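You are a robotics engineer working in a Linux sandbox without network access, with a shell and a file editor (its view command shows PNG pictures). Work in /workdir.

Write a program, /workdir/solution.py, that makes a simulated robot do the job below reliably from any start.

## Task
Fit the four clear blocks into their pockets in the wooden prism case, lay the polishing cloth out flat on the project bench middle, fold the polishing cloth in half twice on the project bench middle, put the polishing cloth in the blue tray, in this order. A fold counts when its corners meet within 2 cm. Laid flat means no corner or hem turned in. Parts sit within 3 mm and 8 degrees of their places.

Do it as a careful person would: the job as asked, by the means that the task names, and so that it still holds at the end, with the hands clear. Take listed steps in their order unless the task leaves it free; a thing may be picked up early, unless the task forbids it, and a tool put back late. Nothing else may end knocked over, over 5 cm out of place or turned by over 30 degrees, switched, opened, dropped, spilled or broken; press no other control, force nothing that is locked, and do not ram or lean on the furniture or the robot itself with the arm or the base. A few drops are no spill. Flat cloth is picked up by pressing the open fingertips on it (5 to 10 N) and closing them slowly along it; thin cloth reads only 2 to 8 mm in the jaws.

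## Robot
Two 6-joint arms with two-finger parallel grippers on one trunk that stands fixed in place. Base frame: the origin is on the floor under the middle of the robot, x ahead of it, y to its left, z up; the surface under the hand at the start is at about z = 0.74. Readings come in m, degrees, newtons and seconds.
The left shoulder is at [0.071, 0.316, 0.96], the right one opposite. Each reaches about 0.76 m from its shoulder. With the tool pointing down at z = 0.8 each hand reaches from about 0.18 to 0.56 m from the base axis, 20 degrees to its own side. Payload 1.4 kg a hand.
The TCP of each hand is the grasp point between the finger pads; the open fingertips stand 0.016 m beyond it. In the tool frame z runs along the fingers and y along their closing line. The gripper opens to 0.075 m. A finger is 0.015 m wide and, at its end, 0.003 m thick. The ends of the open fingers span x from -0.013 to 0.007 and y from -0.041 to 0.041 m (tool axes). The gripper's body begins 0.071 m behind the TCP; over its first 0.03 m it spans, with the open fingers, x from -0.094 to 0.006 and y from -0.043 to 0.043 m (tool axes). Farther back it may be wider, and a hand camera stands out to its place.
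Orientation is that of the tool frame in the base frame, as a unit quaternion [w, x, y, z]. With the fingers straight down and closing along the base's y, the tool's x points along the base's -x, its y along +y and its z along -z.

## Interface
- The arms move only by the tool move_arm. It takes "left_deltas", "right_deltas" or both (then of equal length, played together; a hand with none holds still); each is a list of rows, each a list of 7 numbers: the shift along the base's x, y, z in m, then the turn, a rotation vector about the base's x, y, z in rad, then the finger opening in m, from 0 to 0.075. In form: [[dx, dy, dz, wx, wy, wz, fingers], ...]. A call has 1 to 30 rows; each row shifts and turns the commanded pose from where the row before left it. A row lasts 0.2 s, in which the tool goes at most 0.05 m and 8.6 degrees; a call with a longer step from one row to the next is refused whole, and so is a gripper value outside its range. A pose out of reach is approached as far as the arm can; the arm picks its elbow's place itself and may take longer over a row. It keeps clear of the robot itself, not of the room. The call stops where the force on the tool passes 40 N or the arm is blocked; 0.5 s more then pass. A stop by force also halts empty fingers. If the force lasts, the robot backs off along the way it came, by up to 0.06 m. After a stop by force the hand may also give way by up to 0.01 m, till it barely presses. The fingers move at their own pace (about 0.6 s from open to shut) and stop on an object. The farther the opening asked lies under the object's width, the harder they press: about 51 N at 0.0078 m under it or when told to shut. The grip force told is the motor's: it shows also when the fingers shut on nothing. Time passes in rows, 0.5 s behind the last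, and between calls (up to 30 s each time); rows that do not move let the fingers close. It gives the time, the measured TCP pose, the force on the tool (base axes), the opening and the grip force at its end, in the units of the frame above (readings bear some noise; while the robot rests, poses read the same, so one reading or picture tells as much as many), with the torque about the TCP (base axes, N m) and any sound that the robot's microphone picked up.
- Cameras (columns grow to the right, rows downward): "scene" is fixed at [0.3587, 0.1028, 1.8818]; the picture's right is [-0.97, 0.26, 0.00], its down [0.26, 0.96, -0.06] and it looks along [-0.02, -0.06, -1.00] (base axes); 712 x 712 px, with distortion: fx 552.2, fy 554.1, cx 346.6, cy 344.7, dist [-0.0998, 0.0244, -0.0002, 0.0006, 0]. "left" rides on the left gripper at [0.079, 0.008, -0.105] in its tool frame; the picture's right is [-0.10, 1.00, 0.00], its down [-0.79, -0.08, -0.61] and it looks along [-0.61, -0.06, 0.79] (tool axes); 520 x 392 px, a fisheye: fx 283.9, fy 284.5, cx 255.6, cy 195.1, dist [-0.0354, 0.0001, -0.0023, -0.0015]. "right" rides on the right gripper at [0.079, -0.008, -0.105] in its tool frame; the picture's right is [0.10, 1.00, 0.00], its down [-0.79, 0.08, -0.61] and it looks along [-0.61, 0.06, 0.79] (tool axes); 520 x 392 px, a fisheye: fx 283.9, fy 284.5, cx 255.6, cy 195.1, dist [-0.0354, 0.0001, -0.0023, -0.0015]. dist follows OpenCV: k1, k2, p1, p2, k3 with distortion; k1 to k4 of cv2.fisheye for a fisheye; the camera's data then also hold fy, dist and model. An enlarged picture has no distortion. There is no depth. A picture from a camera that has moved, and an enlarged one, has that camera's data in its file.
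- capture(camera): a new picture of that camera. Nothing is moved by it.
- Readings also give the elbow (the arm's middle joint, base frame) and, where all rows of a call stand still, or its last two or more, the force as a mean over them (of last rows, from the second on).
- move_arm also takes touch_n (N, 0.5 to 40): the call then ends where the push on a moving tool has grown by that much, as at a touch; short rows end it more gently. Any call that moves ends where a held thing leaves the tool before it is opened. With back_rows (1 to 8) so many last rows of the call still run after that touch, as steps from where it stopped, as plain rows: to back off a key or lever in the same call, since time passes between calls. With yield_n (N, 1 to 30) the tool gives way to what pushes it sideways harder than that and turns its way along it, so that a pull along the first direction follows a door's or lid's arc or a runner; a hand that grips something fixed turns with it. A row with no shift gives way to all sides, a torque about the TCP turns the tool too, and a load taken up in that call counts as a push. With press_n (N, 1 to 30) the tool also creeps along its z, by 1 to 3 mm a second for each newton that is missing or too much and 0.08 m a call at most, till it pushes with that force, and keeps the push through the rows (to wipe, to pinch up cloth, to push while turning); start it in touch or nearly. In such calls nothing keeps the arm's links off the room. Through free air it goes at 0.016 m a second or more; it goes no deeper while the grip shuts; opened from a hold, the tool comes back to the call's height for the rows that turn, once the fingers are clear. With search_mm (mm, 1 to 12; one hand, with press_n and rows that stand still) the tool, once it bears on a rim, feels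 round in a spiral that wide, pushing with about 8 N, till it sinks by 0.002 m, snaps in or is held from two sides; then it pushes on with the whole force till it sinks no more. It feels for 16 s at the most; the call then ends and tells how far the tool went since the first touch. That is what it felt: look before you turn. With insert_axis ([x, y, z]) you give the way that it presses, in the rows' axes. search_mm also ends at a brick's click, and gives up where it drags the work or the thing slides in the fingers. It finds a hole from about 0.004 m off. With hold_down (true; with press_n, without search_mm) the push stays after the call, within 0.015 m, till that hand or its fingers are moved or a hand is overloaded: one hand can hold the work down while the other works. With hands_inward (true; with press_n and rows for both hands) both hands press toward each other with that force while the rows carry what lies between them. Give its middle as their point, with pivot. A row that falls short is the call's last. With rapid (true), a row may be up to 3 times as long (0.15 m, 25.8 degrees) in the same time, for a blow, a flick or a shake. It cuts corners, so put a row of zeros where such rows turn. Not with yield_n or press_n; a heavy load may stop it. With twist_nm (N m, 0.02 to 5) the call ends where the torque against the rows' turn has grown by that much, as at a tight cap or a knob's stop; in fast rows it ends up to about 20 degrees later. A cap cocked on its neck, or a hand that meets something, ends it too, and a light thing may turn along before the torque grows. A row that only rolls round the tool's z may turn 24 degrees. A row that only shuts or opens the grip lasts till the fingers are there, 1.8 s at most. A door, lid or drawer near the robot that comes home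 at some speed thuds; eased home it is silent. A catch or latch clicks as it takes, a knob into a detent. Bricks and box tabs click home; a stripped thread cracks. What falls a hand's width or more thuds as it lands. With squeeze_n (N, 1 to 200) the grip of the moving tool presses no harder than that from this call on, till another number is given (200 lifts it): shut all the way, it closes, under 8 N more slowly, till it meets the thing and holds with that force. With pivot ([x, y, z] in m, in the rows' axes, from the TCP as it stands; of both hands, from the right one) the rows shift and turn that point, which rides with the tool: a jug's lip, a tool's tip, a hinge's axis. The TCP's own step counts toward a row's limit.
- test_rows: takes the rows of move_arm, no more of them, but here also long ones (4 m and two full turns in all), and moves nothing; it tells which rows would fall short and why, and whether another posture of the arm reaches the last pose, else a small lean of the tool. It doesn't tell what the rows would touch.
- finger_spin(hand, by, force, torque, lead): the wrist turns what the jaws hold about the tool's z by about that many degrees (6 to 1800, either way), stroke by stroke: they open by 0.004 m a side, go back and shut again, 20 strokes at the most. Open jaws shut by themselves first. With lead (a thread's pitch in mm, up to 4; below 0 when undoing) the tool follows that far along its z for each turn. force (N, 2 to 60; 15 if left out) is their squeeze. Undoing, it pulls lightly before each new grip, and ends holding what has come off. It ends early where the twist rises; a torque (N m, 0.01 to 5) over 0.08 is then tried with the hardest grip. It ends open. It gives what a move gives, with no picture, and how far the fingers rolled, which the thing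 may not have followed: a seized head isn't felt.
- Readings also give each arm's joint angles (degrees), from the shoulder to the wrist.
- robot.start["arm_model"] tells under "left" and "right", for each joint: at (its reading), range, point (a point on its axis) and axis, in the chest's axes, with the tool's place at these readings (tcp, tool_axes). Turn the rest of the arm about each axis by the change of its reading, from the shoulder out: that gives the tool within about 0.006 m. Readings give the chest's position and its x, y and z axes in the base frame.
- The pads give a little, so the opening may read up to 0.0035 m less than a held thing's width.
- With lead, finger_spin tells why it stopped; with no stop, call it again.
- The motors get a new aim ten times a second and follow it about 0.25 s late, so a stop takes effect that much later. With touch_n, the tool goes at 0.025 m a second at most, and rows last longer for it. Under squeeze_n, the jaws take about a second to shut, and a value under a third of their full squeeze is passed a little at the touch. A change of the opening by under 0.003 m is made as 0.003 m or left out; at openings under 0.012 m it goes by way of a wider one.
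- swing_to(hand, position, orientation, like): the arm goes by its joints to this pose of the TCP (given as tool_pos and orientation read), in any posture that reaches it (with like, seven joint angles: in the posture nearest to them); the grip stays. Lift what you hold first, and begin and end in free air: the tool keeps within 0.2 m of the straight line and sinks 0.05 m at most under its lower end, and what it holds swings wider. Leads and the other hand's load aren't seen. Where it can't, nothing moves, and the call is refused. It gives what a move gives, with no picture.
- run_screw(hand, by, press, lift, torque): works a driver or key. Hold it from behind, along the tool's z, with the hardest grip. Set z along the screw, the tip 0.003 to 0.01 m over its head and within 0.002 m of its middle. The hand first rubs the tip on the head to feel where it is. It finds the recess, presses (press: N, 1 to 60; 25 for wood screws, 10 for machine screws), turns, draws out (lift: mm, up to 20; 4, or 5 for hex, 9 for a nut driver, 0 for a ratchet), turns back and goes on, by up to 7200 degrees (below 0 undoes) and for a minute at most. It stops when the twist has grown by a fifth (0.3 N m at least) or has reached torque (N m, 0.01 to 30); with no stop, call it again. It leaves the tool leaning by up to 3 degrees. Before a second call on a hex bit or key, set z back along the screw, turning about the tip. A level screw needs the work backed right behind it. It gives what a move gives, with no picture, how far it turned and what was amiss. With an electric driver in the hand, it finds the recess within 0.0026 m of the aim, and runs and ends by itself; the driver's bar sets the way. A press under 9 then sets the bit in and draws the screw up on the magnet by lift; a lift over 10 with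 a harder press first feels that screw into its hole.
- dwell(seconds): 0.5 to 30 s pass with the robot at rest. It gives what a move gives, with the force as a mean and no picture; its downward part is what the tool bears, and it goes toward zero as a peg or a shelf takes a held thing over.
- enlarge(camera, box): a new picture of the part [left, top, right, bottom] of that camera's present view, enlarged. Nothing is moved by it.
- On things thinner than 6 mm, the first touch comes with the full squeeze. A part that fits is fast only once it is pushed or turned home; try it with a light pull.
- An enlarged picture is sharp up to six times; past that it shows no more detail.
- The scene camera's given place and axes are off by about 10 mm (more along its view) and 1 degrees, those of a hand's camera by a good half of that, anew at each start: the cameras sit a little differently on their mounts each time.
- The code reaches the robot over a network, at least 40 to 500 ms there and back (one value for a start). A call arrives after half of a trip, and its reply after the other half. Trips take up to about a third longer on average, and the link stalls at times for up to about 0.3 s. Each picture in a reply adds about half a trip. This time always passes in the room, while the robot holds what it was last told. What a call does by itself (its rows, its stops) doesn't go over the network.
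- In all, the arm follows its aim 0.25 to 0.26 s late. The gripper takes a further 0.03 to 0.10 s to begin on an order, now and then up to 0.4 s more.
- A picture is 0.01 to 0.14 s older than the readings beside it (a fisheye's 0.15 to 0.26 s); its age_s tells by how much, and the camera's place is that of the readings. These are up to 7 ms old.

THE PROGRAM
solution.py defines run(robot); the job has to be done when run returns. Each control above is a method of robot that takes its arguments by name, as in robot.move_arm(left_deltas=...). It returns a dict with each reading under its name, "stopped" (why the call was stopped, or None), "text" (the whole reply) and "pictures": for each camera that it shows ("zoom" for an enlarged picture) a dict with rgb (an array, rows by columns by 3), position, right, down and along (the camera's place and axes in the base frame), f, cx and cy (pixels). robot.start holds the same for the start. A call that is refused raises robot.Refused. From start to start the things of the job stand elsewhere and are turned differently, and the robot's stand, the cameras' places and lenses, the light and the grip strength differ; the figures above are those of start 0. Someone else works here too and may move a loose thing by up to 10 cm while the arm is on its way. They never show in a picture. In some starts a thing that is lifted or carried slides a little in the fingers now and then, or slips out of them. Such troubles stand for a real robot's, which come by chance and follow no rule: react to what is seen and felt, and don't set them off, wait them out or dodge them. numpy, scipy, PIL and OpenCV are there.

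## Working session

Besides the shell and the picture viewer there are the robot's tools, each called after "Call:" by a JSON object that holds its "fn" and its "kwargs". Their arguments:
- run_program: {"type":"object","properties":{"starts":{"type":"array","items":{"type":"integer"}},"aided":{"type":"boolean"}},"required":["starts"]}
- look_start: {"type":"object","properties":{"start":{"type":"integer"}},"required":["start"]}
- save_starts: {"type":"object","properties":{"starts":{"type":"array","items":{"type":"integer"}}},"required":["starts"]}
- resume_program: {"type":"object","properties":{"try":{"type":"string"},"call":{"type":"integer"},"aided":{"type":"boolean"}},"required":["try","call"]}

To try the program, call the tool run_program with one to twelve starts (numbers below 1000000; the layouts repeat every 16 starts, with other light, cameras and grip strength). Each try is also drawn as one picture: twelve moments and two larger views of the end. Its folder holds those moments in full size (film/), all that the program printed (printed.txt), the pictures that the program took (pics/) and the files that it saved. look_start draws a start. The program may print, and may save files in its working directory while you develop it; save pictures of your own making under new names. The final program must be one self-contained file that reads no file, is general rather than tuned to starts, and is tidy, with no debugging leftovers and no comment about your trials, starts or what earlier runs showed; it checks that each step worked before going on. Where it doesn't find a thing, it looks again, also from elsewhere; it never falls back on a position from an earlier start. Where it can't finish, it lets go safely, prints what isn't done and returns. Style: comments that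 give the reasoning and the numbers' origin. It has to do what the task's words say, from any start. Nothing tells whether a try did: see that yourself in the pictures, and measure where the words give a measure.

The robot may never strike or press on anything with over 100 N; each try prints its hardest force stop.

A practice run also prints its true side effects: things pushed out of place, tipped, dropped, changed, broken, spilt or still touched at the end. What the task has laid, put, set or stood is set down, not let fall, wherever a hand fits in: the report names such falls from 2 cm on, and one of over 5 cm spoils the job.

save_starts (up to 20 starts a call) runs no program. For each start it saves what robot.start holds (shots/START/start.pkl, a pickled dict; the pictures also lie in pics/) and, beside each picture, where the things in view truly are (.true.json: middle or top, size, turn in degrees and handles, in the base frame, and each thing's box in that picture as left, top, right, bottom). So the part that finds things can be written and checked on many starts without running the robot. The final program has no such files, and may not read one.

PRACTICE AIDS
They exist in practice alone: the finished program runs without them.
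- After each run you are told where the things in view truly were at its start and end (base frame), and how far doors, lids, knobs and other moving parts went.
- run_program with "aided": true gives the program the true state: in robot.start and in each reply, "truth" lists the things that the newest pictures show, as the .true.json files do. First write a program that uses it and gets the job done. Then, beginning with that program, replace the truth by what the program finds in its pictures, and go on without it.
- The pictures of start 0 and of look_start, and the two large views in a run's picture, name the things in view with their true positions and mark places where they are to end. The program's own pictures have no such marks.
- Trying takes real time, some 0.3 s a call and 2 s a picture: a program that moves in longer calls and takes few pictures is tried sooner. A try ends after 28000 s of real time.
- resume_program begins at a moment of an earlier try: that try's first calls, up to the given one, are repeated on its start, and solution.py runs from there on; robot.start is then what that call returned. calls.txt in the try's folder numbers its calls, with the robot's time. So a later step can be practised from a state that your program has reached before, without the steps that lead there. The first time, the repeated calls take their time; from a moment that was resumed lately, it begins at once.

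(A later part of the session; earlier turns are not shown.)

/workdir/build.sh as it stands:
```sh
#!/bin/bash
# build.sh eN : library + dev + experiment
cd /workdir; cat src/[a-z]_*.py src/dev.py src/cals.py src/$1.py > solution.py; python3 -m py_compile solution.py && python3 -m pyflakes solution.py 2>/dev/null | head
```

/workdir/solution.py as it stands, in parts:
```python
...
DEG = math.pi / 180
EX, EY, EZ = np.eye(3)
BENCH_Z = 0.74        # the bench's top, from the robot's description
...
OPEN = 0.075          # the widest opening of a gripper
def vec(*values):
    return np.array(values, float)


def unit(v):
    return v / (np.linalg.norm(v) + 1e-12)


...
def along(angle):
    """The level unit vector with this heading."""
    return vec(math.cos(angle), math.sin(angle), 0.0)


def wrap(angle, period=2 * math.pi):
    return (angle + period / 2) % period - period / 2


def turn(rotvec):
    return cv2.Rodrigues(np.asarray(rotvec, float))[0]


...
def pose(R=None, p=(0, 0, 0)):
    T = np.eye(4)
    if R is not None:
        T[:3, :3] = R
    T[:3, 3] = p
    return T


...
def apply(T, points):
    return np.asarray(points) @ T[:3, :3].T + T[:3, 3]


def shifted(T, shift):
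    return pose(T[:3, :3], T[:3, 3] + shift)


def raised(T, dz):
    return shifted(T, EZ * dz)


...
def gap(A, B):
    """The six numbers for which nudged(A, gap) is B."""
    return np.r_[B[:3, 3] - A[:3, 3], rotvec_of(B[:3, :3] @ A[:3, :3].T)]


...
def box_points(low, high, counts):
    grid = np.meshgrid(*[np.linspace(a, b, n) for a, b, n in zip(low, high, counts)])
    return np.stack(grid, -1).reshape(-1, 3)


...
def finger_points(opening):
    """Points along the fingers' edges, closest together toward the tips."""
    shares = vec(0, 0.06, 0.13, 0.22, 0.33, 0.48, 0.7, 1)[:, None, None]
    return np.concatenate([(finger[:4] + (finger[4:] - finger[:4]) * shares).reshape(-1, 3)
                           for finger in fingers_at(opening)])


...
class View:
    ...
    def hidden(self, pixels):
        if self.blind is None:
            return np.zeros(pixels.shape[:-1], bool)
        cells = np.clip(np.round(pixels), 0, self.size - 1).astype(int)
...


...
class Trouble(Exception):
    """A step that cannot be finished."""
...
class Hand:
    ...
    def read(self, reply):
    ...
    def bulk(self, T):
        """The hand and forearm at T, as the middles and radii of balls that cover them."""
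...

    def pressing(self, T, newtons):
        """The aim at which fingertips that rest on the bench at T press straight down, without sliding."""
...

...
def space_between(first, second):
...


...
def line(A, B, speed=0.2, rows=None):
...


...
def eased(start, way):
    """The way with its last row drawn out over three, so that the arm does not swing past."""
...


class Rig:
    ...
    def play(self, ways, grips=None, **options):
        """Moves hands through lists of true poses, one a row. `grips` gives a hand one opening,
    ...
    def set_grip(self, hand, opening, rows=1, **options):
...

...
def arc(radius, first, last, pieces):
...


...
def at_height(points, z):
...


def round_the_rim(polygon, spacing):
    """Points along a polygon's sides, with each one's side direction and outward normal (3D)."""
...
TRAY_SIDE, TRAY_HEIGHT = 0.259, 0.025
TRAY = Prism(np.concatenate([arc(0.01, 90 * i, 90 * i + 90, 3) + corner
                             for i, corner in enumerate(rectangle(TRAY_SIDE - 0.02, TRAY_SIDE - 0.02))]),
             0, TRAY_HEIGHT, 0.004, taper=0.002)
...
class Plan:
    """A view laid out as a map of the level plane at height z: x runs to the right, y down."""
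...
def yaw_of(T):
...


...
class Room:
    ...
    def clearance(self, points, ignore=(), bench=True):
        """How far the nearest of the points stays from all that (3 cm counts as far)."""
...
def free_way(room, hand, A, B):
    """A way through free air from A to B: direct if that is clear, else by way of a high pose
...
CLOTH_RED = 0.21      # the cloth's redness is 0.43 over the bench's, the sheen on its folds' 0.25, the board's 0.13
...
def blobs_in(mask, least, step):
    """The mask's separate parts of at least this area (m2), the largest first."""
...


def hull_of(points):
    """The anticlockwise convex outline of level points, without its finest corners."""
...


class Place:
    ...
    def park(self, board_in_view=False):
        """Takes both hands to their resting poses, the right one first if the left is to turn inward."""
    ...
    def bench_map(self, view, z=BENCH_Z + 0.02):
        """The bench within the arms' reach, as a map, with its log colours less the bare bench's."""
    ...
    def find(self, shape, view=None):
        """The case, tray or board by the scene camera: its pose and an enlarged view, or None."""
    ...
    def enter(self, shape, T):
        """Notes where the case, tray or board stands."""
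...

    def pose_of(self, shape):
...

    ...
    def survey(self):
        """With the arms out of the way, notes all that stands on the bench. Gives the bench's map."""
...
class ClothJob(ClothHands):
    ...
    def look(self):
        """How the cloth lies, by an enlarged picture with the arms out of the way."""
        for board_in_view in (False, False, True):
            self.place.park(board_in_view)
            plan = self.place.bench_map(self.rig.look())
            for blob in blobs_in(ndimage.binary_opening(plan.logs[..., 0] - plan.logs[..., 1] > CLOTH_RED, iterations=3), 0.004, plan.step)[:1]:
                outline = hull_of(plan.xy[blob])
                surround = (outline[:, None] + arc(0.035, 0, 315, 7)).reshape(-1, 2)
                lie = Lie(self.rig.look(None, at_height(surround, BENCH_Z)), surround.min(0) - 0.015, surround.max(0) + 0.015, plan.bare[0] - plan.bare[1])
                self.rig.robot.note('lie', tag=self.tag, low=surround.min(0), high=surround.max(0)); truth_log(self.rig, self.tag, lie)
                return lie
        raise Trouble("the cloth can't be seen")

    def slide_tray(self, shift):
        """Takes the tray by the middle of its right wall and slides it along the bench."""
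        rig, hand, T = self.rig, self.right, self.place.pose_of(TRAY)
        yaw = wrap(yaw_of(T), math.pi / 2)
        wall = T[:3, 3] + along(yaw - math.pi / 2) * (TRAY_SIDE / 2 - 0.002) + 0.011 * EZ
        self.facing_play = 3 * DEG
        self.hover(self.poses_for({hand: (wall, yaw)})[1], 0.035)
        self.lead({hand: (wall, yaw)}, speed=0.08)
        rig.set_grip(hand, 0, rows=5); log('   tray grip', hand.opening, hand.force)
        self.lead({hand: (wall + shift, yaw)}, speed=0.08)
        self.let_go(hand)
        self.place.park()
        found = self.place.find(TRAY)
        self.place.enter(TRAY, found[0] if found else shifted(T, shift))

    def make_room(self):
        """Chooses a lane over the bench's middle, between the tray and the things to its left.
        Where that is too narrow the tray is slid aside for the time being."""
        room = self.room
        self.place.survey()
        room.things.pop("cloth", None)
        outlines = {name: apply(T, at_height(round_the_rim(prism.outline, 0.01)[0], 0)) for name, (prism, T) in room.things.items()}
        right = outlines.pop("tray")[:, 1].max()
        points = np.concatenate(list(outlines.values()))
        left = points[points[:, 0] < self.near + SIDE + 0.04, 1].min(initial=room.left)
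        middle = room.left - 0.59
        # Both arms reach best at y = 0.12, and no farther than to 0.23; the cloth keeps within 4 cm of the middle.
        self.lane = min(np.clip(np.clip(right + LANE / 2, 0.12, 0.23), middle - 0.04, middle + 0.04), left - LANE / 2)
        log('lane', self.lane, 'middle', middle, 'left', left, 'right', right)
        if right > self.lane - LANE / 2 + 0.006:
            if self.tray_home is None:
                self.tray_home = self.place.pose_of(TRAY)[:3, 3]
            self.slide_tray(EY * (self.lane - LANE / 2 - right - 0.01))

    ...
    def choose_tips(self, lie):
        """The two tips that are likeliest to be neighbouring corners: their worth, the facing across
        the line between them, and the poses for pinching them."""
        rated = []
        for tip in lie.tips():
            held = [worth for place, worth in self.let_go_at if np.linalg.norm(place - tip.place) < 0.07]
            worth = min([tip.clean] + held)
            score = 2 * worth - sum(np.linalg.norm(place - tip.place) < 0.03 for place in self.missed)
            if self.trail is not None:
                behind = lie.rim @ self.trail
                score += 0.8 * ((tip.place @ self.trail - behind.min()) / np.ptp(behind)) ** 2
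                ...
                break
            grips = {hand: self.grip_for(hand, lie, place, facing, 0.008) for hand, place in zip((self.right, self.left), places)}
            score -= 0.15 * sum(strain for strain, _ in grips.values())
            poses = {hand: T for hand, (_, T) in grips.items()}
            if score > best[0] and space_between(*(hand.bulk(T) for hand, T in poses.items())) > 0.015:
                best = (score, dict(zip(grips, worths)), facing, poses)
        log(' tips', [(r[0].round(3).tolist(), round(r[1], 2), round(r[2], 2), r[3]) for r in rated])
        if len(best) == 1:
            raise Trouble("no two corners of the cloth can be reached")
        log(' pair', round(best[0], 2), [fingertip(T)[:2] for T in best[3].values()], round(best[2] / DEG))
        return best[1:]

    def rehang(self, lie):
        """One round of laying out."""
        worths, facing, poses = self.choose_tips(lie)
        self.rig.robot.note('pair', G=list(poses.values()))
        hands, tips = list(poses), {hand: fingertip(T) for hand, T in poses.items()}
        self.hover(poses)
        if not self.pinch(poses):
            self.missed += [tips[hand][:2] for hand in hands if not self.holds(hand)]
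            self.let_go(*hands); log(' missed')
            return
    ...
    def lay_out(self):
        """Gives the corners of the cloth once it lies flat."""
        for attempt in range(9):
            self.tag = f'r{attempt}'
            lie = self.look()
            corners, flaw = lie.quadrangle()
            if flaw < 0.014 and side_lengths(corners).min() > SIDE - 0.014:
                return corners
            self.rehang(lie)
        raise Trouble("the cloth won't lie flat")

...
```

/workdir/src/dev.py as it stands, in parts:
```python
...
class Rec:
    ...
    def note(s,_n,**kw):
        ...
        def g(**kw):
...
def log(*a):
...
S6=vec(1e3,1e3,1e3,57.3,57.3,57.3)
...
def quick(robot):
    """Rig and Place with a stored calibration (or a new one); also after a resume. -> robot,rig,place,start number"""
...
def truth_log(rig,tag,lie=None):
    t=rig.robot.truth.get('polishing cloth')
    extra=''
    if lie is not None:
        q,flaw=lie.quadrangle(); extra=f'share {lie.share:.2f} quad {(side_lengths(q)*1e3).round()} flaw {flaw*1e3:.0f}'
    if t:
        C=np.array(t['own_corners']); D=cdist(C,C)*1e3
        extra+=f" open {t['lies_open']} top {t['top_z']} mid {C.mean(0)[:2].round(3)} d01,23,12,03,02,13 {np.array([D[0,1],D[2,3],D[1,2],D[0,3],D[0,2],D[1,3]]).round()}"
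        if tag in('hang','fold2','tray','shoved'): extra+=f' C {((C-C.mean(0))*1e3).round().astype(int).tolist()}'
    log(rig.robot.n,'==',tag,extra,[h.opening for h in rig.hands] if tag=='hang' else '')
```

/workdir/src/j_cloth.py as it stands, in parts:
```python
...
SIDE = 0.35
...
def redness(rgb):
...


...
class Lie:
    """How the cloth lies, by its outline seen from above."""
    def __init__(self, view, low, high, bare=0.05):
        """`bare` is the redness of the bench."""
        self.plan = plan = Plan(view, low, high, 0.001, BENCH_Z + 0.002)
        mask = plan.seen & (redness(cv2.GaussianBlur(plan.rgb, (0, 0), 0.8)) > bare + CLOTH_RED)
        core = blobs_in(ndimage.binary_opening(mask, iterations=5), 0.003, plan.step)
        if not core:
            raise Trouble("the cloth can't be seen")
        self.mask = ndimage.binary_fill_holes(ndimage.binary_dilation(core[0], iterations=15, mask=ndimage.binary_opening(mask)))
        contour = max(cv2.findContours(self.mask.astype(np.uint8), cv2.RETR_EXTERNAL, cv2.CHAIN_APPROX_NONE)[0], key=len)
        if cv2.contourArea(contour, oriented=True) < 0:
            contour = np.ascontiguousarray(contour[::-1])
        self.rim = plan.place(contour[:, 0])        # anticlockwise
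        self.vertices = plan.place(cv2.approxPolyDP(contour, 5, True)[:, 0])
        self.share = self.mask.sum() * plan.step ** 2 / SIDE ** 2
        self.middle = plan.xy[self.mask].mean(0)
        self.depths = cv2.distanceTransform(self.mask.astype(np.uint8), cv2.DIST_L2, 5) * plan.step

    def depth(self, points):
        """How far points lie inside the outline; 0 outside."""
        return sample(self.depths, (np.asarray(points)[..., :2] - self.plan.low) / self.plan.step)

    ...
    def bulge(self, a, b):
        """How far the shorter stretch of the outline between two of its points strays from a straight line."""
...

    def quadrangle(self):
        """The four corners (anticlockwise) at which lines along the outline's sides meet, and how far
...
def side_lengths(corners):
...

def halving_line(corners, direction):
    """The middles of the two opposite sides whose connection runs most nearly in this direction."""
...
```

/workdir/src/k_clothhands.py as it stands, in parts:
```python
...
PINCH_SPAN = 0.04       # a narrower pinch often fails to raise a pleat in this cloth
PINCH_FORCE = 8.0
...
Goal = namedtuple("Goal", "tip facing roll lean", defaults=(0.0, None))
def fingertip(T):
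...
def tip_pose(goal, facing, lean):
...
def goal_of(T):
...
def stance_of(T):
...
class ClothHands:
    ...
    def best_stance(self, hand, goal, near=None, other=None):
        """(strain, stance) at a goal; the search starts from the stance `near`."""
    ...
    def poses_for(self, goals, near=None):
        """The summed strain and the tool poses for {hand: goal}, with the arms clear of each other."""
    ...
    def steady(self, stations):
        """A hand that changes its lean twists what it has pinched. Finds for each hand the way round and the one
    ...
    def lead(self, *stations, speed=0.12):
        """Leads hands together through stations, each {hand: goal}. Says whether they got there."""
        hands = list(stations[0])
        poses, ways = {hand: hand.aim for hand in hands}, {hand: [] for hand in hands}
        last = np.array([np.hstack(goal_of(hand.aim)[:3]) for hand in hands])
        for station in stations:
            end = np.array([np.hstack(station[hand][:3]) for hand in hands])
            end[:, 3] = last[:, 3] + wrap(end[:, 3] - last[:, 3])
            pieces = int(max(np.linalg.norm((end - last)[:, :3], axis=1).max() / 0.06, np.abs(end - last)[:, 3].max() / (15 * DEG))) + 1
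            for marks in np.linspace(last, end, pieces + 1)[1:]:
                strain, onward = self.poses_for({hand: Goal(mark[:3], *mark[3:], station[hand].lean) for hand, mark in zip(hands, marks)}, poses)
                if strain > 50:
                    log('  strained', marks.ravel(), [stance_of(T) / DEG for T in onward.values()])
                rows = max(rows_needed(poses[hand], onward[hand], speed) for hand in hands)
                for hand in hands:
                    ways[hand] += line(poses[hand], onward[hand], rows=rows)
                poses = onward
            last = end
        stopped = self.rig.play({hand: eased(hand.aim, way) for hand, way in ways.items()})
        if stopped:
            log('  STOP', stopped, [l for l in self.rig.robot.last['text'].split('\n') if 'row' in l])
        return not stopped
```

```bash
cd /workdir; grep -h STOP runs/035*/log.txt | cut -c1-110 | sort | uniq -c | sort -rn | head -5
python3 - <<'EOF'
p='src/k_clothhands.py'; s=open(p).read()
a=s.index("        stopped = self.rig.play({hand: eased(hand.aim, way) for hand, way in ways.items()})\n        if stopped:")
s=s[:a]+'''        return self.follow({hand: eased(hand.aim, way) for hand, way in ways.items()})

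    def follow(self, ways):
        """Plays ways to their end. The robot stops when a pleat settles in the jaws just as when it slips out;
        the hands go on in both cases, and the next picture tells how the cloth lies."""
        for _ in range(4):
            stopped = self.rig.play(ways)
            if stopped:
                log('  STOP', stopped, [l for l in self.rig.robot.last['text'].split('\\n') if 'row' in l], [hand.opening for hand in ways])
            if not stopped or "left the" not in stopped:
                break
            row = np.argmin(sum(np.array([np.linalg.norm(gap(hand.at, T)[:3]) for T in way]) for hand, way in ways.items()))
            ways = {hand: way[row:] for hand, way in ways.items()}
        return not stopped

    def grip_for(self, hand, lie, point, facing):
        """(strain, pose) of the pinch nearest to a point that has both fingertips 8 mm inside the outline."""
        spots = at_height(box_points((-0.05, -0.05, 0), (0.05, 0.05, 0), (51, 51, 1))[:, :2] + point[:2], BENCH_Z)
        # Leaning as far as the bench allows, a hand reaches 0.63 m from its shoulder.
        costs = np.linalg.norm(spots[:, :2] - point[:2], axis=1) + 3 * np.maximum(0, np.linalg.norm((spots - hand.shoulder)[:, :2], axis=1) - 0.63)
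        tip, stance = spots[np.argmin(costs + (lie.depth(spots) < 0.015))], None
        for _ in range(2):
            strain, stance = self.best_stance(hand, Goal(tip, facing), stance)
            across = along(stance[0] + math.pi / 2) * (PINCH_SPAN / 2 + 0.0015)
            tip = spots[np.argmin(costs + 20 * np.maximum(0, 0.008 - np.minimum(lie.depth(spots + across), lie.depth(spots - across))))]
        T = tip_pose(Goal(tip, facing), *stance)
        return strain + 50 * (self.room.clearance(apply(raised(T, 0.004), finger_points(PINCH_SPAN)), bench=False) < 0.003), T

    def holds(self, hand):
        """Shut on nothing the jaws read 0; one pleat of this cloth reads 1.6 mm."""
        return hand.opening > 0.0007

    def hover(self, poses, span=PINCH_SPAN):
        """Takes hands through free air to just over their pinches."""
        goals = {hand: goal_of(raised(T, 0.085))._replace(lean=None) for hand, T in poses.items()}
        ways = {hand: free_way(self.room, hand, hand.aim, T) for hand, T in self.poses_for(goals, poses)[1].items()}
        if self.rig.play(ways, {hand: span for hand in ways}):
            log('  STOP hover', [l for l in self.rig.robot.last['text'].split('\\n') if 'row' in l])

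    def pinch(self, poses, force=PINCH_FORCE):
        """Presses the open fingertips on the cloth and shuts them slowly; says whether they all hold it."""
        rig, poses = self.rig, dict(poses)
        self.lead({hand: goal_of(raised(T, 0.035)) for hand, T in poses.items()}, {hand: goal_of(raised(T, 0.012)) for hand, T in poses.items()})
        ways = {}
        for hand, T in poses.items():
            log('   miss', (gap(raised(T, 0.012), hand.at) * S6).round(1))
            poses[hand] = T = shifted(T, -np.clip(gap(hand.aim, hand.at)[:3], -0.004, 0.004) * vec(1, 1, 0))
            ways[hand] = line(hand.aim, T, rows=2) + line(T, hand.pressing(T, force), rows=3)
        if rig.play({hand: way + way[-1:] * 9 for hand, way in ways.items()}, {hand: hand.grip * np.r_[np.ones(6), np.linspace(1, 0, 8)] for hand in ways}):
            log('  STOP pinch', rig.robot.last['stopped'])
            rig.play({hand: way[-1:] * 4 for hand, way in ways.items()}, {hand: np.linspace(hand.opening, 0, 4) for hand in ways})
        for hand, T in poses.items():
            log('  ', rig.robot.n, hand.side, 'shut', (gap(T, hand.at) * S6).round(1), 'F', hand.force, hand.opening, rig.robot.last[hand.side + '_grasp_force'], (stance_of(T) / DEG).round())
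        self.follow({hand: line(hand.aim, T, rows=2) + [raised(T, 0.012)] for hand, T in poses.items()})
        log('   up', [hand.opening for hand in poses])
        return all(map(self.holds, poses))

    def undo_pinch(self, outward, span=PINCH_SPAN):
        """Sets pinched cloth down and opens the jaws while they press on it, which pulls the pleat flat.
        Each hand gives way in its direction `outward`, so that its inner finger stays where it is."""
        if any(fingertip(hand.aim)[2] > BENCH_Z + 0.03 for hand in outward):
            return self.let_go(*outward)
        ways, jaws = {}, np.r_[0, 0, 0, np.linspace(0.014, span + 0.004, 5), [span + 0.004] * 5]
        for hand, direction in outward.items():
            T = raised(hand.aim, BENCH_Z - fingertip(hand.aim)[2])
            across = T[:3, 1] * (T[:3, 1] @ direction)
            steps = [shifted(T, across * opening / 2) for opening in jaws[2:9]]
            ways[hand] = [T, hand.pressing(T, PINCH_FORCE / 2)] + [hand.pressing(step, PINCH_FORCE) for step in steps]
            ways[hand] += [steps[-1]] + line(steps[-1], raised(steps[-1], 0.04), rows=3)
        if self.rig.play(ways, {hand: jaws for hand in ways}):
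            log('  STOP undo', self.rig.robot.last['stopped'])
            self.let_go(*outward, span=span)

    def stretch(self, span):
        """Moves the hands apart along y till the cloth between them is taut, which shows as their lag behind
        their aims (about 2 N at 6 mm each). Gives the distance of the fingertips with that pull eased."""
        left, right = self.rig.hands
        while True:
            distance = (fingertip(left.at) - fingertip(right.at))[1]
            lag = (fingertip(left.aim) - fingertip(right.aim))[1] - distance
            if lag > 0.012 or distance > 1.4 * SIDE or not (self.holds(left) and self.holds(right)):
                return distance - 0.25 * lag
            step = 0.009 + max(0, span - distance) / 2
            if not self.lead({hand: goal_of(shifted(hand.aim, EY * hand.sign * step)) for hand in (left, right)}, speed=0.08):
                return distance

    def let_go(self, *hands, span=PINCH_SPAN):
        """Opens the jaws and draws the fingers out along themselves."""
        self.rig.play({hand: [hand.aim] * 4 for hand in hands}, {hand: np.linspace(0.014, span, 4) for hand in hands})
        self.lead({hand: goal_of(shifted(hand.aim, 0.02 * EZ - 0.04 * hand.aim[:3, 2])) for hand in hands})

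    def shove(self, grips, middle, to, turned):
        """Slides and turns folded cloth under the open fingertips; its plies hold to each other better than
        to the bench. `grips` gives each hand its goal on the cloth, whose `middle` is to go `to`."""
        self.facing_play = 5 * DEG
        reach = max(np.linalg.norm(goal.tip - middle) for goal in grips.values())
        count = int(max(abs(turned) / (4.5 * DEG), (np.linalg.norm(to - middle) + abs(turned) * reach) / 0.014)) + 1
        steps = []
        for share in np.arange(count + 1) / count:
            carried = pose(turn(EZ * turned * share), middle + (to - middle) * share + 0.004 * EZ)
            goals = {hand: Goal(apply(carried, goal.tip - middle), goal.facing + turned * share) for hand, goal in grips.items()}
            steps.append(self.poses_for(goals, steps[-1] if steps else None)[1])
        self.hover(steps[0], OPEN)
        self.lead({hand: goal_of(raised(T, 0.014)) for hand, T in steps[0].items()})
        ways = {}
        for hand in grips:
            pressed = [hand.pressing(step[hand], 7) for step in steps]
            ways[hand] = (line(hand.aim, steps[0][hand], rows=2) + line(steps[0][hand], pressed[0], rows=3) + pressed[1:] + pressed[-1:]
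                          + line(steps[-1][hand], raised(steps[-1][hand], 0.04), rows=4))
        self.follow(ways)
        log(' shove', [hand.side for hand in grips], turned / DEG)
'''
open(p,'w').write(s)

p='src/j_cloth.py'; s=open(p).read()
s=s.replace('''        self.plan = plan = Plan(view, low, high, 0.001, BENCH_Z + 0.002)
        mask = plan.seen & (redness(cv2.GaussianBlur(plan.rgb, (0, 0), 0.8)) > bare + CLOTH_RED)
''','''        self.bounds, self.bare = (low, high), bare
        self.plan, mask = self.cloth_in(view)
        plan = self.plan
''')
s=s.replace('''    def depth(self, points):''','''    def cloth_in(self, view):
        plan = Plan(view, *self.bounds, 0.001, BENCH_Z + 0.002)
        return plan, plan.seen & (redness(cv2.GaussianBlur(plan.rgb, (0, 0), 0.8)) > self.bare + CLOTH_RED)

    def strayed(self, view):
        """The area of cloth that a later view shows outside this outline; parts of it may be hidden."""
        outside = self.cloth_in(view)[1] & ~ndimage.binary_dilation(self.cloth_at_first, iterations=3)
        return ndimage.binary_opening(outside).sum() * self.plan.step ** 2

    def depth(self, points):''')
s=s.replace("        core = blobs_in(","        self.cloth_at_first = mask\n        core = blobs_in(")
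open(p,'w').write(s)
EOF
cat > src/l_clothjob.py <<'EOF'


# ---------------------------------------------------------------------------
# The cloth: laying it out, folding it, and putting it away
# ---------------------------------------------------------------------------

LANE = SIDE + 0.04      # the width of bench that laying out needs

# How the hands take the line to be folded: how far from its ends, with what opening and push,
# and between which readings the jaws hold all plies.
Pinch = namedtuple("Pinch", "inset span force least most")
ONE_PLY = Pinch(0.012, 0.043, 10.0, 0.0007, 0.005)
TWO_PLIES = Pinch(0.017, 0.054, 18.0, 0.00205, 0.005)

# How the folded cloth is laid: where its middle is to be, the crease's heading, to which side of that the hands
# draw it (1: left), how far their wrists are tipped that way, and over what distance they come down.
Lay = namedtuple("Lay", "middle heading way roll run")


class ClothJob(ClothHands):
    def __init__(self, place):
        super().__init__(place)
        self.left, self.right = self.rig.hands
        self.near = max(0.26, self.room.front + 0.03)       # the near hem's place: no nearer can the hands pinch
        self.lane = None
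        self.tray_home = None
        self.surround = None
        self.let_go_at = []     # (place, worth as a corner) where the hands last held the cloth
        self.trail = None       # the direction in which it trailed from there
        self.missed = []

    def look(self):
        """How the cloth lies, by an enlarged picture with the arms out of the way."""
        for board_in_view in (False, False, True):
            self.place.park(board_in_view)
            plan = self.place.bench_map(self.rig.look())
            for blob in blobs_in(ndimage.binary_opening(plan.logs[..., 0] - plan.logs[..., 1] > CLOTH_RED, iterations=3), 0.004, plan.step)[:1]:
                surround = (hull_of(plan.xy[blob])[:, None] + arc(0.035, 0, 315, 7)).reshape(-1, 2)
                self.surround = at_height(surround, BENCH_Z)
                lie = Lie(self.rig.look(None, self.surround), surround.min(0) - 0.015, surround.max(0) + 0.015, plan.bare[0] - plan.bare[1])
                self.rig.robot.note('lie', tag=self.tag, low=surround.min(0), high=surround.max(0)); truth_log(self.rig, self.tag, lie)
                return lie
        raise Trouble("the cloth can't be seen")

    def still_lies(self, lie):
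        """Someone may have moved the cloth while the hands were on their way."""
        area = lie.strayed(self.rig.look(None, self.surround)); log('   strayed', round(area * 1e6))
        return area < 0.0004

    def slide_tray(self, shift):
        """Takes the tray by the middle of its right wall and slides it along the bench."""
        rig, hand, T = self.rig, self.right, self.place.pose_of(TRAY)
        yaw = wrap(yaw_of(T), math.pi / 2)
        wall = T[:3, 3] + along(yaw - math.pi / 2) * (TRAY_SIDE / 2 - 0.002) + 0.011 * EZ
        self.facing_play = 3 * DEG
        self.hover(self.poses_for({hand: Goal(wall, yaw)})[1], 0.035)
        self.lead({hand: Goal(wall, yaw)}, speed=0.08)
        rig.set_grip(hand, 0, rows=5); log('   tray grip', hand.opening, hand.force)
        self.lead({hand: Goal(wall + shift, yaw)}, speed=0.08)
        rig.set_grip(hand, 0.035, rows=3)
        self.lead({hand: Goal(wall + shift + 0.07 * EZ, yaw)})
        self.place.park()
        found = self.place.find(TRAY)
        self.place.enter(TRAY, found[0] if found else shifted(T, shift))

    def make_room(self):
        """Chooses a lane over the bench's middle, between the tray and the things to its left.
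        Where that is too narrow, or the cloth lies against the tray, the tray is slid aside for the time being."""
        room = self.room
        self.place.survey()
        outlines = {name: apply(T, at_height(round_the_rim(prism.outline, 0.01)[0], 0)) for name, (prism, T) in room.things.items()}
        room.things.pop("cloth", None)
        tray, cloth = outlines.pop("tray"), outlines.pop("cloth", None)
        points = np.concatenate(list(outlines.values()))
        left = points[points[:, 0] < self.near + SIDE + 0.04, 1].min(initial=room.left)
        middle, right = room.left - 0.59, tray[:, 1].max()
        # Both arms reach best at y = 0.12, and no farther than to 0.22; the cloth keeps within 4 cm of the middle.
        self.lane = min(np.clip(np.clip(right + LANE / 2, 0.12, 0.22), middle - 0.04, middle + 0.04), left - LANE / 2)
        shift = self.lane - LANE / 2 - right
        if cloth is not None and cdist(cloth, tray).min() < 0.02:
            shift = min(shift, -0.05)
        log('lane', self.lane, 'middle', middle, 'left', left, 'right', right, 'shift', shift)
        if shift < -0.006:
            if self.tray_home is None:
                self.tray_home = self.place.pose_of(TRAY)[:3, 3]
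            self.slide_tray(EY * (shift - 0.012))

    def tray_back(self):
        for _ in range(2):
            if self.tray_home is not None and np.linalg.norm(self.tray_home - self.place.pose_of(TRAY)[:3, 3]) > 0.015:
                self.slide_tray(self.tray_home - self.place.pose_of(TRAY)[:3, 3])

    # Laying out. Hung from two points and drawn over the bench, a cloth trails its true corners last,
    # and they lie open. Hung from two neighbouring corners, it comes down flat.

    def choose_tips(self, lie):
        """The two tips that are likeliest to be neighbouring corners: their worth, the facing across
        the line between them, and the poses for pinching them."""
        rated = []
        for tip in lie.tips():
            held = [worth for place, worth in self.let_go_at if np.linalg.norm(place - tip.place) < 0.07 and lie.share < 0.85]
            worth = min([tip.clean] + held)
            score = 2 * worth - sum(np.linalg.norm(place - tip.place) < 0.03 for place in self.missed)
            if self.trail is not None and lie.share < 0.7:
                behind = lie.rim @ self.trail
                score += 0.8 * ((tip.place @ self.trail - behind.min()) / np.ptp(behind)) ** 2
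            rated.append((tip.place, worth, score, bool(held) and worth < 0.3))
        options = []
        for (a, worth_a, score_a, stale_a), (b, worth_b, score_b, stale_b) in itertools.permutations(rated, 2):
            distance, facing = np.linalg.norm(b - a), wrap(heading(b - a) - math.pi / 2)
            if 0.15 < distance < 0.43 and abs(facing) < 105 * DEG:
                score = score_a + score_b - 3 * (stale_a and stale_b and lie.share < 0.7) + 2 * math.exp(-((distance - SIDE) / 0.1) ** 2)
                if lie.share > 0.3:     # a hem is straight, and the hands lay best going away from the robot
                    score += math.exp(-(lie.bulge(a, b) / 0.03) ** 2) - 3 * ((lie.middle - a) @ along(facing)[:2] > 0)
                options.append((score, (a, b), (worth_a, worth_b), facing))
        best = (-5,)
        self.facing_play = 30 * DEG
        for score, places, worths, facing in sorted(options, key=lambda option: -option[0]):
            if score < best[0]:
                break
            grips = {hand: self.grip_for(hand, lie, place, facing) for hand, place in zip((self.right, self.left), places)}
            score -= 0.2 * sum(strain for strain, _ in grips.values())
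            poses = {hand: T for hand, (_, T) in grips.items()}
            if score > best[0] and space_between(*(hand.bulk(T) for hand, T in poses.items())) > 0.015:
                best = (score, dict(zip(grips, worths)), facing, poses)
        log(' tips', [(r[0].round(3).tolist(), round(r[1], 2), round(r[2], 2), r[3]) for r in rated])
        if len(best) == 1:
            raise Trouble("no two corners of the cloth can be reached")
        log(' pair', round(best[0], 2), [fingertip(T)[:2] for T in best[3].values()], round(best[2] / DEG))
        return best[1:]

    def rehang(self, lie):
        """One round of laying out."""
        worths, facing, poses = self.choose_tips(lie)
        self.rig.robot.note('pair', G=list(poses.values()))
        hands, tips = list(poses), {hand: fingertip(T) for hand, T in poses.items()}
        self.hover(poses)
        if not self.still_lies(lie):
            return
        if not self.pinch(poses):
            self.missed += [tips[hand][:2] for hand in hands if not self.holds(hand)]
            self.undo_pinch({hand: np.zeros(3) for hand in hands}); log(' missed')
            return
        # A pinched hem that is turned over stays turned in, so the hands draw the cloth the way it leaves them.
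        # A heap is drawn toward the robot, which leaves its true corners where they are best taken next.
        way = 1 if lie.share > 0.3 and (lie.middle - tips[self.right][:2]) @ along(facing)[:2] < 0 else -1
        first, last = (0.215, self.near + SIDE - 0.005) if way > 0 else (0.63, self.near + 0.025)
        twist = {hand: wrap(stance_of(T)[0] - facing) for hand, T in poses.items()}

        def station(x, z, span):
            return {hand: Goal(vec(x, self.lane + hand.sign * span / 2, BENCH_Z + z), twist[hand]) for hand in hands}

        span = np.linalg.norm(tips[self.left] - tips[self.right]) - PINCH_SPAN
        inward = along(facing + math.pi / 2) * PINCH_SPAN / 2
        self.lead({hand: Goal(tips[hand] + 0.09 * EZ - 0.04 * way * along(facing) - hand.sign * inward, facing + twist[hand]) for hand in hands},
                  station(first + 0.11 * way, 0.37, span), speed=0.16)
        span = self.stretch(span)
        # The cloth hangs 0.29 to 0.33 m long. Its lower hem must meet the bench at a shallow slant, or it is tucked under.
        end = station(last, 0.006, min(span, SIDE - 0.03))
        if not self.lead(station(first, 0.345, span), station(first, 0.315, span), station(first + 0.16 * way, 0.265, span),
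                         station(last - 0.02 * way, 0.02, min(span, SIDE - 0.03)), end):
            self.lead(end)
        log(' laid', way, round(span, 3), [hand.opening for hand in hands])
        self.let_go_at = [(fingertip(hand.at)[:2], worths[hand]) for hand in hands]
        self.trail, self.missed = vec(-way, 0), []
        self.undo_pinch({hand: EY * hand.sign * (span < SIDE - 0.04) for hand in hands})

    def untuck(self, lie, corner):
        """A pleat pinched across a corner that is tucked under stiffens it, so that it springs out."""
        outward = unit(corner - lie.middle)
        tip = at_height([corner - outward * (cdist([corner], lie.rim).min() + 0.025)], BENCH_Z)[0]
        self.facing_play = 10 * DEG
        strain, poses = min((self.poses_for({hand: Goal(tip, heading(outward) + turned)})
                             for hand in self.rig.hands for turned in (0, math.pi)), key=lambda option: option[0])
        log(' untuck', corner, strain); self.rig.robot.note('pair', G=list(poses.values()))
        if strain < 50:
            self.hover(poses)
            self.pinch(poses)
            self.undo_pinch({hand: np.zeros(3) for hand in poses})
            self.place.park()

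    def lay_out(self):
        """Gives the cloth's lie once it is flat."""
        untucked = 2
        for attempt in range(14):
            self.tag = f'r{attempt}'
            lie = self.look()
            corners, flaw = lie.quadrangle()
            gaps, doubt = cdist(corners, lie.rim).min(1), 0.0005 * attempt
            if gaps.max() < 0.01 and flaw < 0.011 + doubt and side_lengths(corners).min() > SIDE - 0.011 - doubt:
                return lie
            tucked = [corner for corner, short in zip(corners, gaps) if 0.01 <= short < 0.05]
            if lie.share > 0.85 and tucked and untucked < 1:
                untucked += 1
                for corner in tucked:
                    self.untuck(lie, corner)
            else:
                untucked = 0
                self.rehang(lie)
        raise Trouble("the cloth won't lie flat")

    # Folding. The hands pinch both ends of the line to be folded, lift it till the halves hang
    # side by side, and draw these out on the bench.

    def fold_way(self, ends, pinch, lay):
        """The stations from the pinch to the finished fold."""
        middle, angle = (ends[0] + ends[1]) / 2, heading(ends[1] - ends[0])
        span = np.linalg.norm(ends[1] - ends[0]) - 2 * pinch.inset
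        onward = along(lay.heading + math.pi / 2) * lay.way
        end = lay.middle + onward * (SIDE / 4 - pinch.span / 2)
        start = end - onward * (lay.run + 0.03)

        def station(point, z, angle, roll):
            return {hand: Goal(point + EZ * z + along(angle) * hand.sign * span / 2, angle, -lay.way * roll) for hand in (self.right, self.left)}

        # The halves hang 0.15 to 0.165 m long.
        return ([station(middle, 0, angle, 0), station(middle, 0.07, angle, lay.roll / 3),
                 station((middle + start) / 2, 0.185, (angle + lay.heading) / 2, lay.roll)]
                + [station(end - onward * back, z, lay.heading, lay.roll)
                   for back, z in ((lay.run + 0.03, 0.18), (lay.run, 0.158), (0.6 * lay.run, 0.115), (0.02, 0.02), (0, 0.008))])

    def fold(self, direction, pinch, lays, lie=None):
        """Folds the cloth along its middle line of about this direction; says whether that was carried out."""
        for attempt in range(5):
            lie = lie or self.look()
            ends = halving_line(lie.quadrangle()[0], direction)
            self.facing_play = 8 * DEG
            strain = math.inf
            for lay in lays:
                option = self.steady(self.fold_way(ends, pinch, lay))
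                if option[0] < strain - 2:
                    (strain, stations), chosen = option, lay
                if strain < 8:
                    break
            log(' fold', round(strain, 1), chosen, [(round(g.facing / DEG), round(g.lean / DEG)) for g in stations[0].values()])
            poses = self.poses_for(stations[0])[1]
            self.rig.robot.note('pair', G=list(poses.values()))
            self.hover(poses, pinch.span)
            if self.still_lies(lie):
                self.pinch(poses, pinch.force); fold_log(self.rig, 'up', poses)
                if all(pinch.least < hand.opening < pinch.most for hand in poses):
                    self.lead(*stations[1:4]); fold_log(self.rig, 'hang', {h: h.aim for h in poses})
                    self.lead(*stations[4:]); fold_log(self.rig, 'down', {h: h.aim for h in poses})
                    self.let_go(*poses, span=0.026)
                    return True
                self.undo_pinch({hand: np.zeros(3) for hand in poses}, pinch.span)
            lie = None
        return False

    def fold_twice(self, lie):
        y = min(self.lane, max(self.lane - 0.05, 0.11))
        if VARIANT == 'A':
            self.fold(90 * DEG, ONE_PLY, [Lay(vec(x, y - 0.02, BENCH_Z), heading * DEG, -1, roll * DEG, 0.21)
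                                          for roll in (20, 12) for heading in (20, 27) for x in (0.42, 0.39)], lie)
            self.tag = 'fold1'
        else:
            self.fold(90 * DEG, ONE_PLY, [Lay(vec(0.42, self.lane, BENCH_Z), 90 * DEG, 1, roll * DEG, 0.24) for roll in (30, 20)], lie)
            self.tag = 'fold1'
            right, left = halving_line(self.look().quadrangle()[0], 90 * DEG)
            middle, facing = (right + left) / 2, heading(left - right)
            self.shove({hand: Goal(middle + along(facing) * hand.sign * 0.115, facing) for hand in (self.right, self.left)},
                       middle, vec(max(0.42, self.near + 0.16), y - 0.02, BENCH_Z), 5 * DEG - facing)
            self.tag = 'turned'
        self.fold(105 * DEG, TWO_PLIES, [Lay(vec(x, y - 0.02, BENCH_Z), heading * DEG, 1, roll * DEG, 0.24)
                                         for roll in (32, 24) for heading in (100, 90) for x in (0.41, 0.39)])
        self.tag = 'fold2'
        return self.look()

    # Putting away

    def put_away(self, lie):
        T = self.place.pose_of(TRAY)
        tray, yaw = T[:3, 3], wrap(yaw_of(T), math.pi / 2)
        inward = along(yaw - math.pi / 2)
        back, crease = halving_line(lie.quadrangle()[0], 190 * DEG)
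        for _ in range(2):
            askew = wrap(heading(inward) - heading(crease - back))
            if abs(askew) < 20 * DEG:
                break
            middle, to = (back + crease) / 2, tray - inward * 0.27
            self.facing_play = 5 * DEG
            hand, facing = min(itertools.product(self.rig.hands, vec(-135, -90, -45, 0, 45) * DEG), key=lambda option: sum(
                self.poses_for({option[0]: goal})[0] for goal in (Goal(middle, option[1]), Goal(to, option[1] + askew))))
            self.shove({hand: Goal(middle, facing)}, middle, to, 1.15 * askew)
            self.tag = 'shoved'
            back, crease = halving_line(self.look().quadrangle()[0], heading(crease - back) + 0.9 * askew)
        self.facing_play = 8 * DEG
        tip, facing, end = crease + unit(back - crease) * 0.012, heading(crease - back) + math.pi / 2, tray + inward * 0.078
        marks = [(tray - inward * 0.145, 0.05), (tray - inward * 0.08, 0.05), (tray, 0.035), (end, 0.02), (end, 0.008)]
        _, stations = min((self.steady([{hand: Goal(tip, facing)}] + [{hand: Goal(point + EZ * z, yaw)} for point, z in marks])
                           for hand in self.rig.hands), key=lambda option: option[0])
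        poses = self.poses_for(stations[0])[1]
        self.rig.robot.note('pair', G=list(poses.values()))
        self.hover(poses, 0.036)
        self.pinch(poses)
        self.lead(*stations[1:], speed=0.08)
        self.let_go(*poses)
        self.tag = 'tray'
        self.look()
        self.tray_back()
EOF
cat >> src/dev.py <<'EOF'
def fold_log(rig,tag,poses):
    rig.look(rig.right); C=np.array(rig.robot.truth['polishing cloth']['own_corners']); D=cdist(C,C)*1e3
    P=[fingertip(T) for T in poses.values()]; a=heading(P[1]-P[0]); R=np.array([along(a-math.pi/2),along(a),EZ]); o=(P[0]+P[1])/2*vec(1,1,0)+EZ*BENCH_Z
    log('   ',rig.robot.n,tag,[h.opening for h in poses],((C-o)@R.T*1e3).round().astype(int).tolist(),np.array([D[0,1],D[2,3],D[1,2],D[0,3],D[0,2],D[1,3]]).round())
EOF
sed -i "s/if tag in('hang','fold2','tray','shoved')/if tag in('hang','fold1','turned','fold2','tray','shoved')/" src/dev.py
cat > src/e32.py <<'EOF'
def run(robot):
    global VARIANT
    robot,rig,place,s=quick(robot); job=ClothJob(place)
    k=int(abs(robot.start['pictures']['scene']['position'][0])*1e4)
    VARIANT={0:'A',1:'T',2:'A',3:'T',5:'T',7:'A',9:'A',10:'T',12:'T'}.get(s,'AT'[k%2]); log('variant',VARIANT)
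    try:
        job.make_room()
        job.put_away(job.fold_twice(job.lay_out()))
    except Exception:
        import traceback; log(traceback.format_exc())
    log('end',robot.n,_tm.time()-robot.t0)
EOF
cat > src/e33.py <<'EOF'
def run(robot):
    global VARIANT
    robot,rig,place,s=quick(robot); job=ClothJob(place); VARIANT='T'
    try:
        job.make_room()
        job.put_away(job.fold_twice(job.lay_out()))
    except Exception:
        import traceback; log(traceback.format_exc())
    log('end',robot.n,_tm.time()-robot.t0)
EOF
./build.sh e33; python3 -m pyflakes solution.py 2>/dev/null | head; python3 -c "import solution"
```

```text
      5   STOP pinch stopped in row 13 (right hand): the held thing left the tool; the commanded pose is now the measu
      3   STOP pinch stopped in row 13 (left hand): the held thing left the tool; the commanded pose is now the measur
      3   STOP pinch stopped in row 11 (left hand): the held thing left the tool; the commanded pose is now the measur
      2   STOP pinch stopped in row 12 (right hand): the held thing left the tool; the commanded pose is now the measu
      1   STOP stopped in row 8 (right hand): the force on the tool passed its limit at 40 N (the readings are from af
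```

```bash
cd /workdir; sed -i "s/        job.make_room()/        job.make_room(); job.tag='x'; job.rehang(job.look())/" src/e33.py; ./build.sh e33; tail -3 runs/040_start0/calls.txt; head -3 runs/040_start0/calls.txt
```

```text
112 289.1 s move_arm
113 289.2 s capture
114 289.6 s enlarge
1 5.3 s move_arm
2 10.2 s move_arm
3 10.3 s capture
```

Call:
{"fn": "resume_program", "kwargs": {"try": "040_start0", "call": 114, "aided": true}}

```text
start 0: the program ran to its end; ended at 530 s after 85 calls; force stops 0; side effects: none; picture: runs/042_start0/film.png
truly, at the start (base frame, m): wooden prism case middle [0.608, 0.378, 0.75], turned 172.0 degrees; triangular prism middle [0.346, 0.395, 0.765], turned -70.0 degrees; half-round block middle [0.266, 0.523, 0.754], turned -86.0 degrees; oblong block middle [0.436, 0.367, 0.765], turned -126.0 degrees; round block middle [0.458, 0.475, 0.759], turned -96.0 degrees; polishing cloth middle [0.446, 0.063, 0.764], its own corners [[0.435, 0.18, 0.741], [0.477, 0.101, 0.741], [0.435, -0.082, 0.741], [0.411, 0.116, 0.776]], 17% lying open; cloth tray top [0.451, -0.242, 0.744], turned -96.0 degrees; prism board middle [0.369, 0.438, 0.746], turned -90.0 degrees; blue tray middle [0.451, -0.242, 0.752], turned -96.0 degrees
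truly, at the end (base frame, m): wooden prism case middle [0.608, 0.378, 0.75], turned 172.0 degrees; triangular prism middle [0.346, 0.395, 0.765], turned -70.0 degrees; half-round block middle [0.266, 0.523, 0.754], turned -86.0 degrees; oblong block middle [0.436, 0.367, 0.765], turned -126.0 degrees; round block middle [0.458, 0.475, 0.759], turned -96.0 degrees; polishing cloth middle [0.453, -0.242, 0.747], its own corners [[0.536, -0.166, 0.746], [0.548, -0.17, 0.745], [0.553, -0.169, 0.746], [0.543, -0.168, 0.745]], 26% lying open; project bench middle top [0.49, 0.108, 0.74], turned -90.0 degrees; cloth tray top [0.451, -0.242, 0.744], turned -96.0 degrees; prism board middle [0.369, 0.438, 0.746], turned -90.0 degrees
```

```bash
cd /workdir; cut -c1-260 runs/042*/log.txt; cd src; SIZE=330 COLS=6 python3 cm.py 042 0
```

```text
find case [0.618  0.3792 0.7448] 171.92368593052632 0.9540540540540541
find tray [ 0.4591 -0.2401  0.7407] 83.4287075624228 0.9576923076923077
find board [0.3796 0.441  0.7398] 89.73930435265999 0.9345238095238095
lane 0.10171337063921079 middle 0.10800000000000076 left 0.29671337063921077 right -0.0981857237607 shift 0.004899094399910819
10 == x share 1.00 quad [355. 350. 342. 350.] flaw 7 open 0.97 top 0.751 mid [0.456 0.11 ] d01,23,12,03,02,13 [346. 347. 339. 349. 487. 490.] 
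 tips [([0.638, -0.063], 0.96, 1.93, False), ([0.632, 0.283], 0.85, 1.7, False), ([0.296, 0.287], 0.96, 1.93, False), ([0.289, -0.06], 0.9, 1.8, False)]
 pair 6.47 [array([ 0.6276, -0.0332]), array([0.6263, 0.2532])] 1
   strayed 0
   miss [-0.9 -0.4 -1.1 -0.   0.2  0.2]
   miss [ 0.2  0.4  2.3 -0.  -0.  -2.1]
   15 right shut [-1.9  6.8  2.   0.7  0.   0. ] F [-1.11 -0.74 10.5 ] 0.0019 50.0 [ 9. 35.]
   15 left shut [-3.  -2.2 -0.7 -0.1  0.8  0.1] F [-0.63 -0.18 10.04] 0.0018 50.6 [ 1. 22.]
   up [0.0019, 0.0018]
 laid 1 0.27 [0.0018, 0.0018]
26 == r0 share 1.01 quad [353. 352. 352. 347.] flaw 7 open 0.99 top 0.748 mid [0.467 0.096] d01,23,12,03,02,13 [347. 353. 353. 347. 496. 494.] 
 fold 0.1 Lay(middle=array([0.42  , 0.1017, 0.74  ]), heading=1.5707963267948966, way=1, roll=0.5235987755982988, run=0.24) [(90, 15), (90, 0)]
   strayed 0
   miss [-1.2 -1.  -2.  -0.1  0.  -0.2]
   miss [-0.8 -1.6 -0.7  0.   0.2 -0.2]
   30 right shut [-0.5 -3.   0.4 -1.1  0.1 -0.4] F [-0.55 -0.32 12.84] 0.0057 6.1 [90. 15.]
   30 left shut [-2.2  0.3 -2.9  0.2  0.4  0.3] F [ 0.27 -0.04 12.13] 0.0018 50.7 [90.  0.]
   up [0.0018, 0.0018]
    32 up [0.0018, 0.0018] [[-161, -180, 7], [-167, 169, 4], [150, 180, 5], [155, -176, 3]] [349. 356. 317. 316. 476. 471.]
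    34 hang [0.0018, 0.0018] [[-2, -172, 13], [-22, 172, 18], [-19, 178, 24], [2, -172, 14]] [345. 351.   9.   4. 351. 345.]
    36 down [0.0018, 0.0017] [[149, -178, 1], [145, 174, 1], [146, 180, 2], [156, -175, 8]] [352. 355.   6.  10. 358. 349.]
41 == fold1 share 0.52 quad [354. 177. 357. 176.] flaw 3 open 0.51 top 0.749 mid [0.503 0.102] d01,23,12,03,02,13 [352. 354.   7.  10. 358. 348.] C [[0, -178, -2], [-4, 174, -2], [-2, 180, 0], [7, -174, 4]] 
 shove ['right', 'left'] -86.08197825318489
48 == turned share 0.51 quad [177. 349. 175. 352.] flaw 3 open 0.5 top 0.751 mid [ 0.45  -0.005] d01,23,12,03,02,13 [344. 347.   6.   9. 350. 341.] C [[-172, -25, -2], [167, 28, -2], [174, 27, 0], [-169, -31, 4]] 
 fold 3.5 Lay(middle=array([0.39  , 0.0817, 0.74  ]), heading=1.7453292519943295, way=1, roll=0.5585053606381855, run=0.24) [(100, 30), (280, 35)]
   strayed 0
   miss [ 0.4  0.4 -0.9 -0.3 -0.1 -0.3]
   miss [-4.  -0.3 -1.4  0.1  0.2 -0.1]
  STOP pinch stopped in row 12 (right hand): the held thing left the tool; the commanded pose is now the measured one
   53 right shut [-2.  -2.3 -0.3 -1.6  0.6 -0.8] F [-0.7  0.6 21.9] 0.0051 5.5 [100.  28.]
   53 left shut [-6.8  2.7 -3.9  1.3  1.2  0.3] F [-1.  -2.4 20.5] 0.0049 7.8 [-80.  35.]
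   up [0.0028, 0.0023]
    55 up [0.0028, 0.0023] [[-164, -77, 1], [145, -88, 1], [150, -90, 2], [-155, -86, 7]] [309. 305.   5.  14. 314. 300.]
    57 hang [0.0028, 0.0023] [[-23, -67, 9], [-1, -77, 11], [8, -84, 18], [-31, -81, 23]] [25. 40. 13. 21. 37. 33.]
    59 down [0.0028, 0.0023] [[147, -60, 1], [151, -76, 1], [150, -80, 1], [133, -73, 1]] [16. 18.  5. 20. 21. 18.]
65 == fold2 share 0.27 quad [176. 179. 188. 180.] flaw 12 open 0.27 top 0.757 mid [0.487 0.025] d01,23,12,03,02,13 [16. 19.  5. 21. 21. 19.] C [[0, 13, 0], [6, -2, 0], [6, -7, 0], [-13, -3, 0]] 
 shove ['left'] 80.02875440904161
71 == shoved share 0.27 quad [176. 179. 188. 180.] flaw 13 open 0.27 top 0.757 mid [0.574 0.114] d01,23,12,03,02,13 [15. 18.  5. 20. 20. 17.] C [[-12, 5, 0], [3, 5, 0], [8, 4, 0], [-1, -12, 0]] 
   miss [-2.9 -5.2 -3.2  1.2  1.  -0.5]
   74 right shut [-4.5 -5.   1.   0.9  1.5 -0.5] F [ 1.16 -0.35 12.73] 0.0069 9.7 [-7.  5.]
   up [0.0025]
81 == tray share 0.27 quad [174. 176. 191. 179.] flaw 12 open 0.26 top 0.76 mid [ 0.545 -0.168] d01,23,12,03,02,13 [13. 10.  5.  7. 17.  5.] C [[-9, 2, 0], [3, -2, -1], [8, -1, 0], [-2, 0, -1]] 
end 81 946.4095890522003
```

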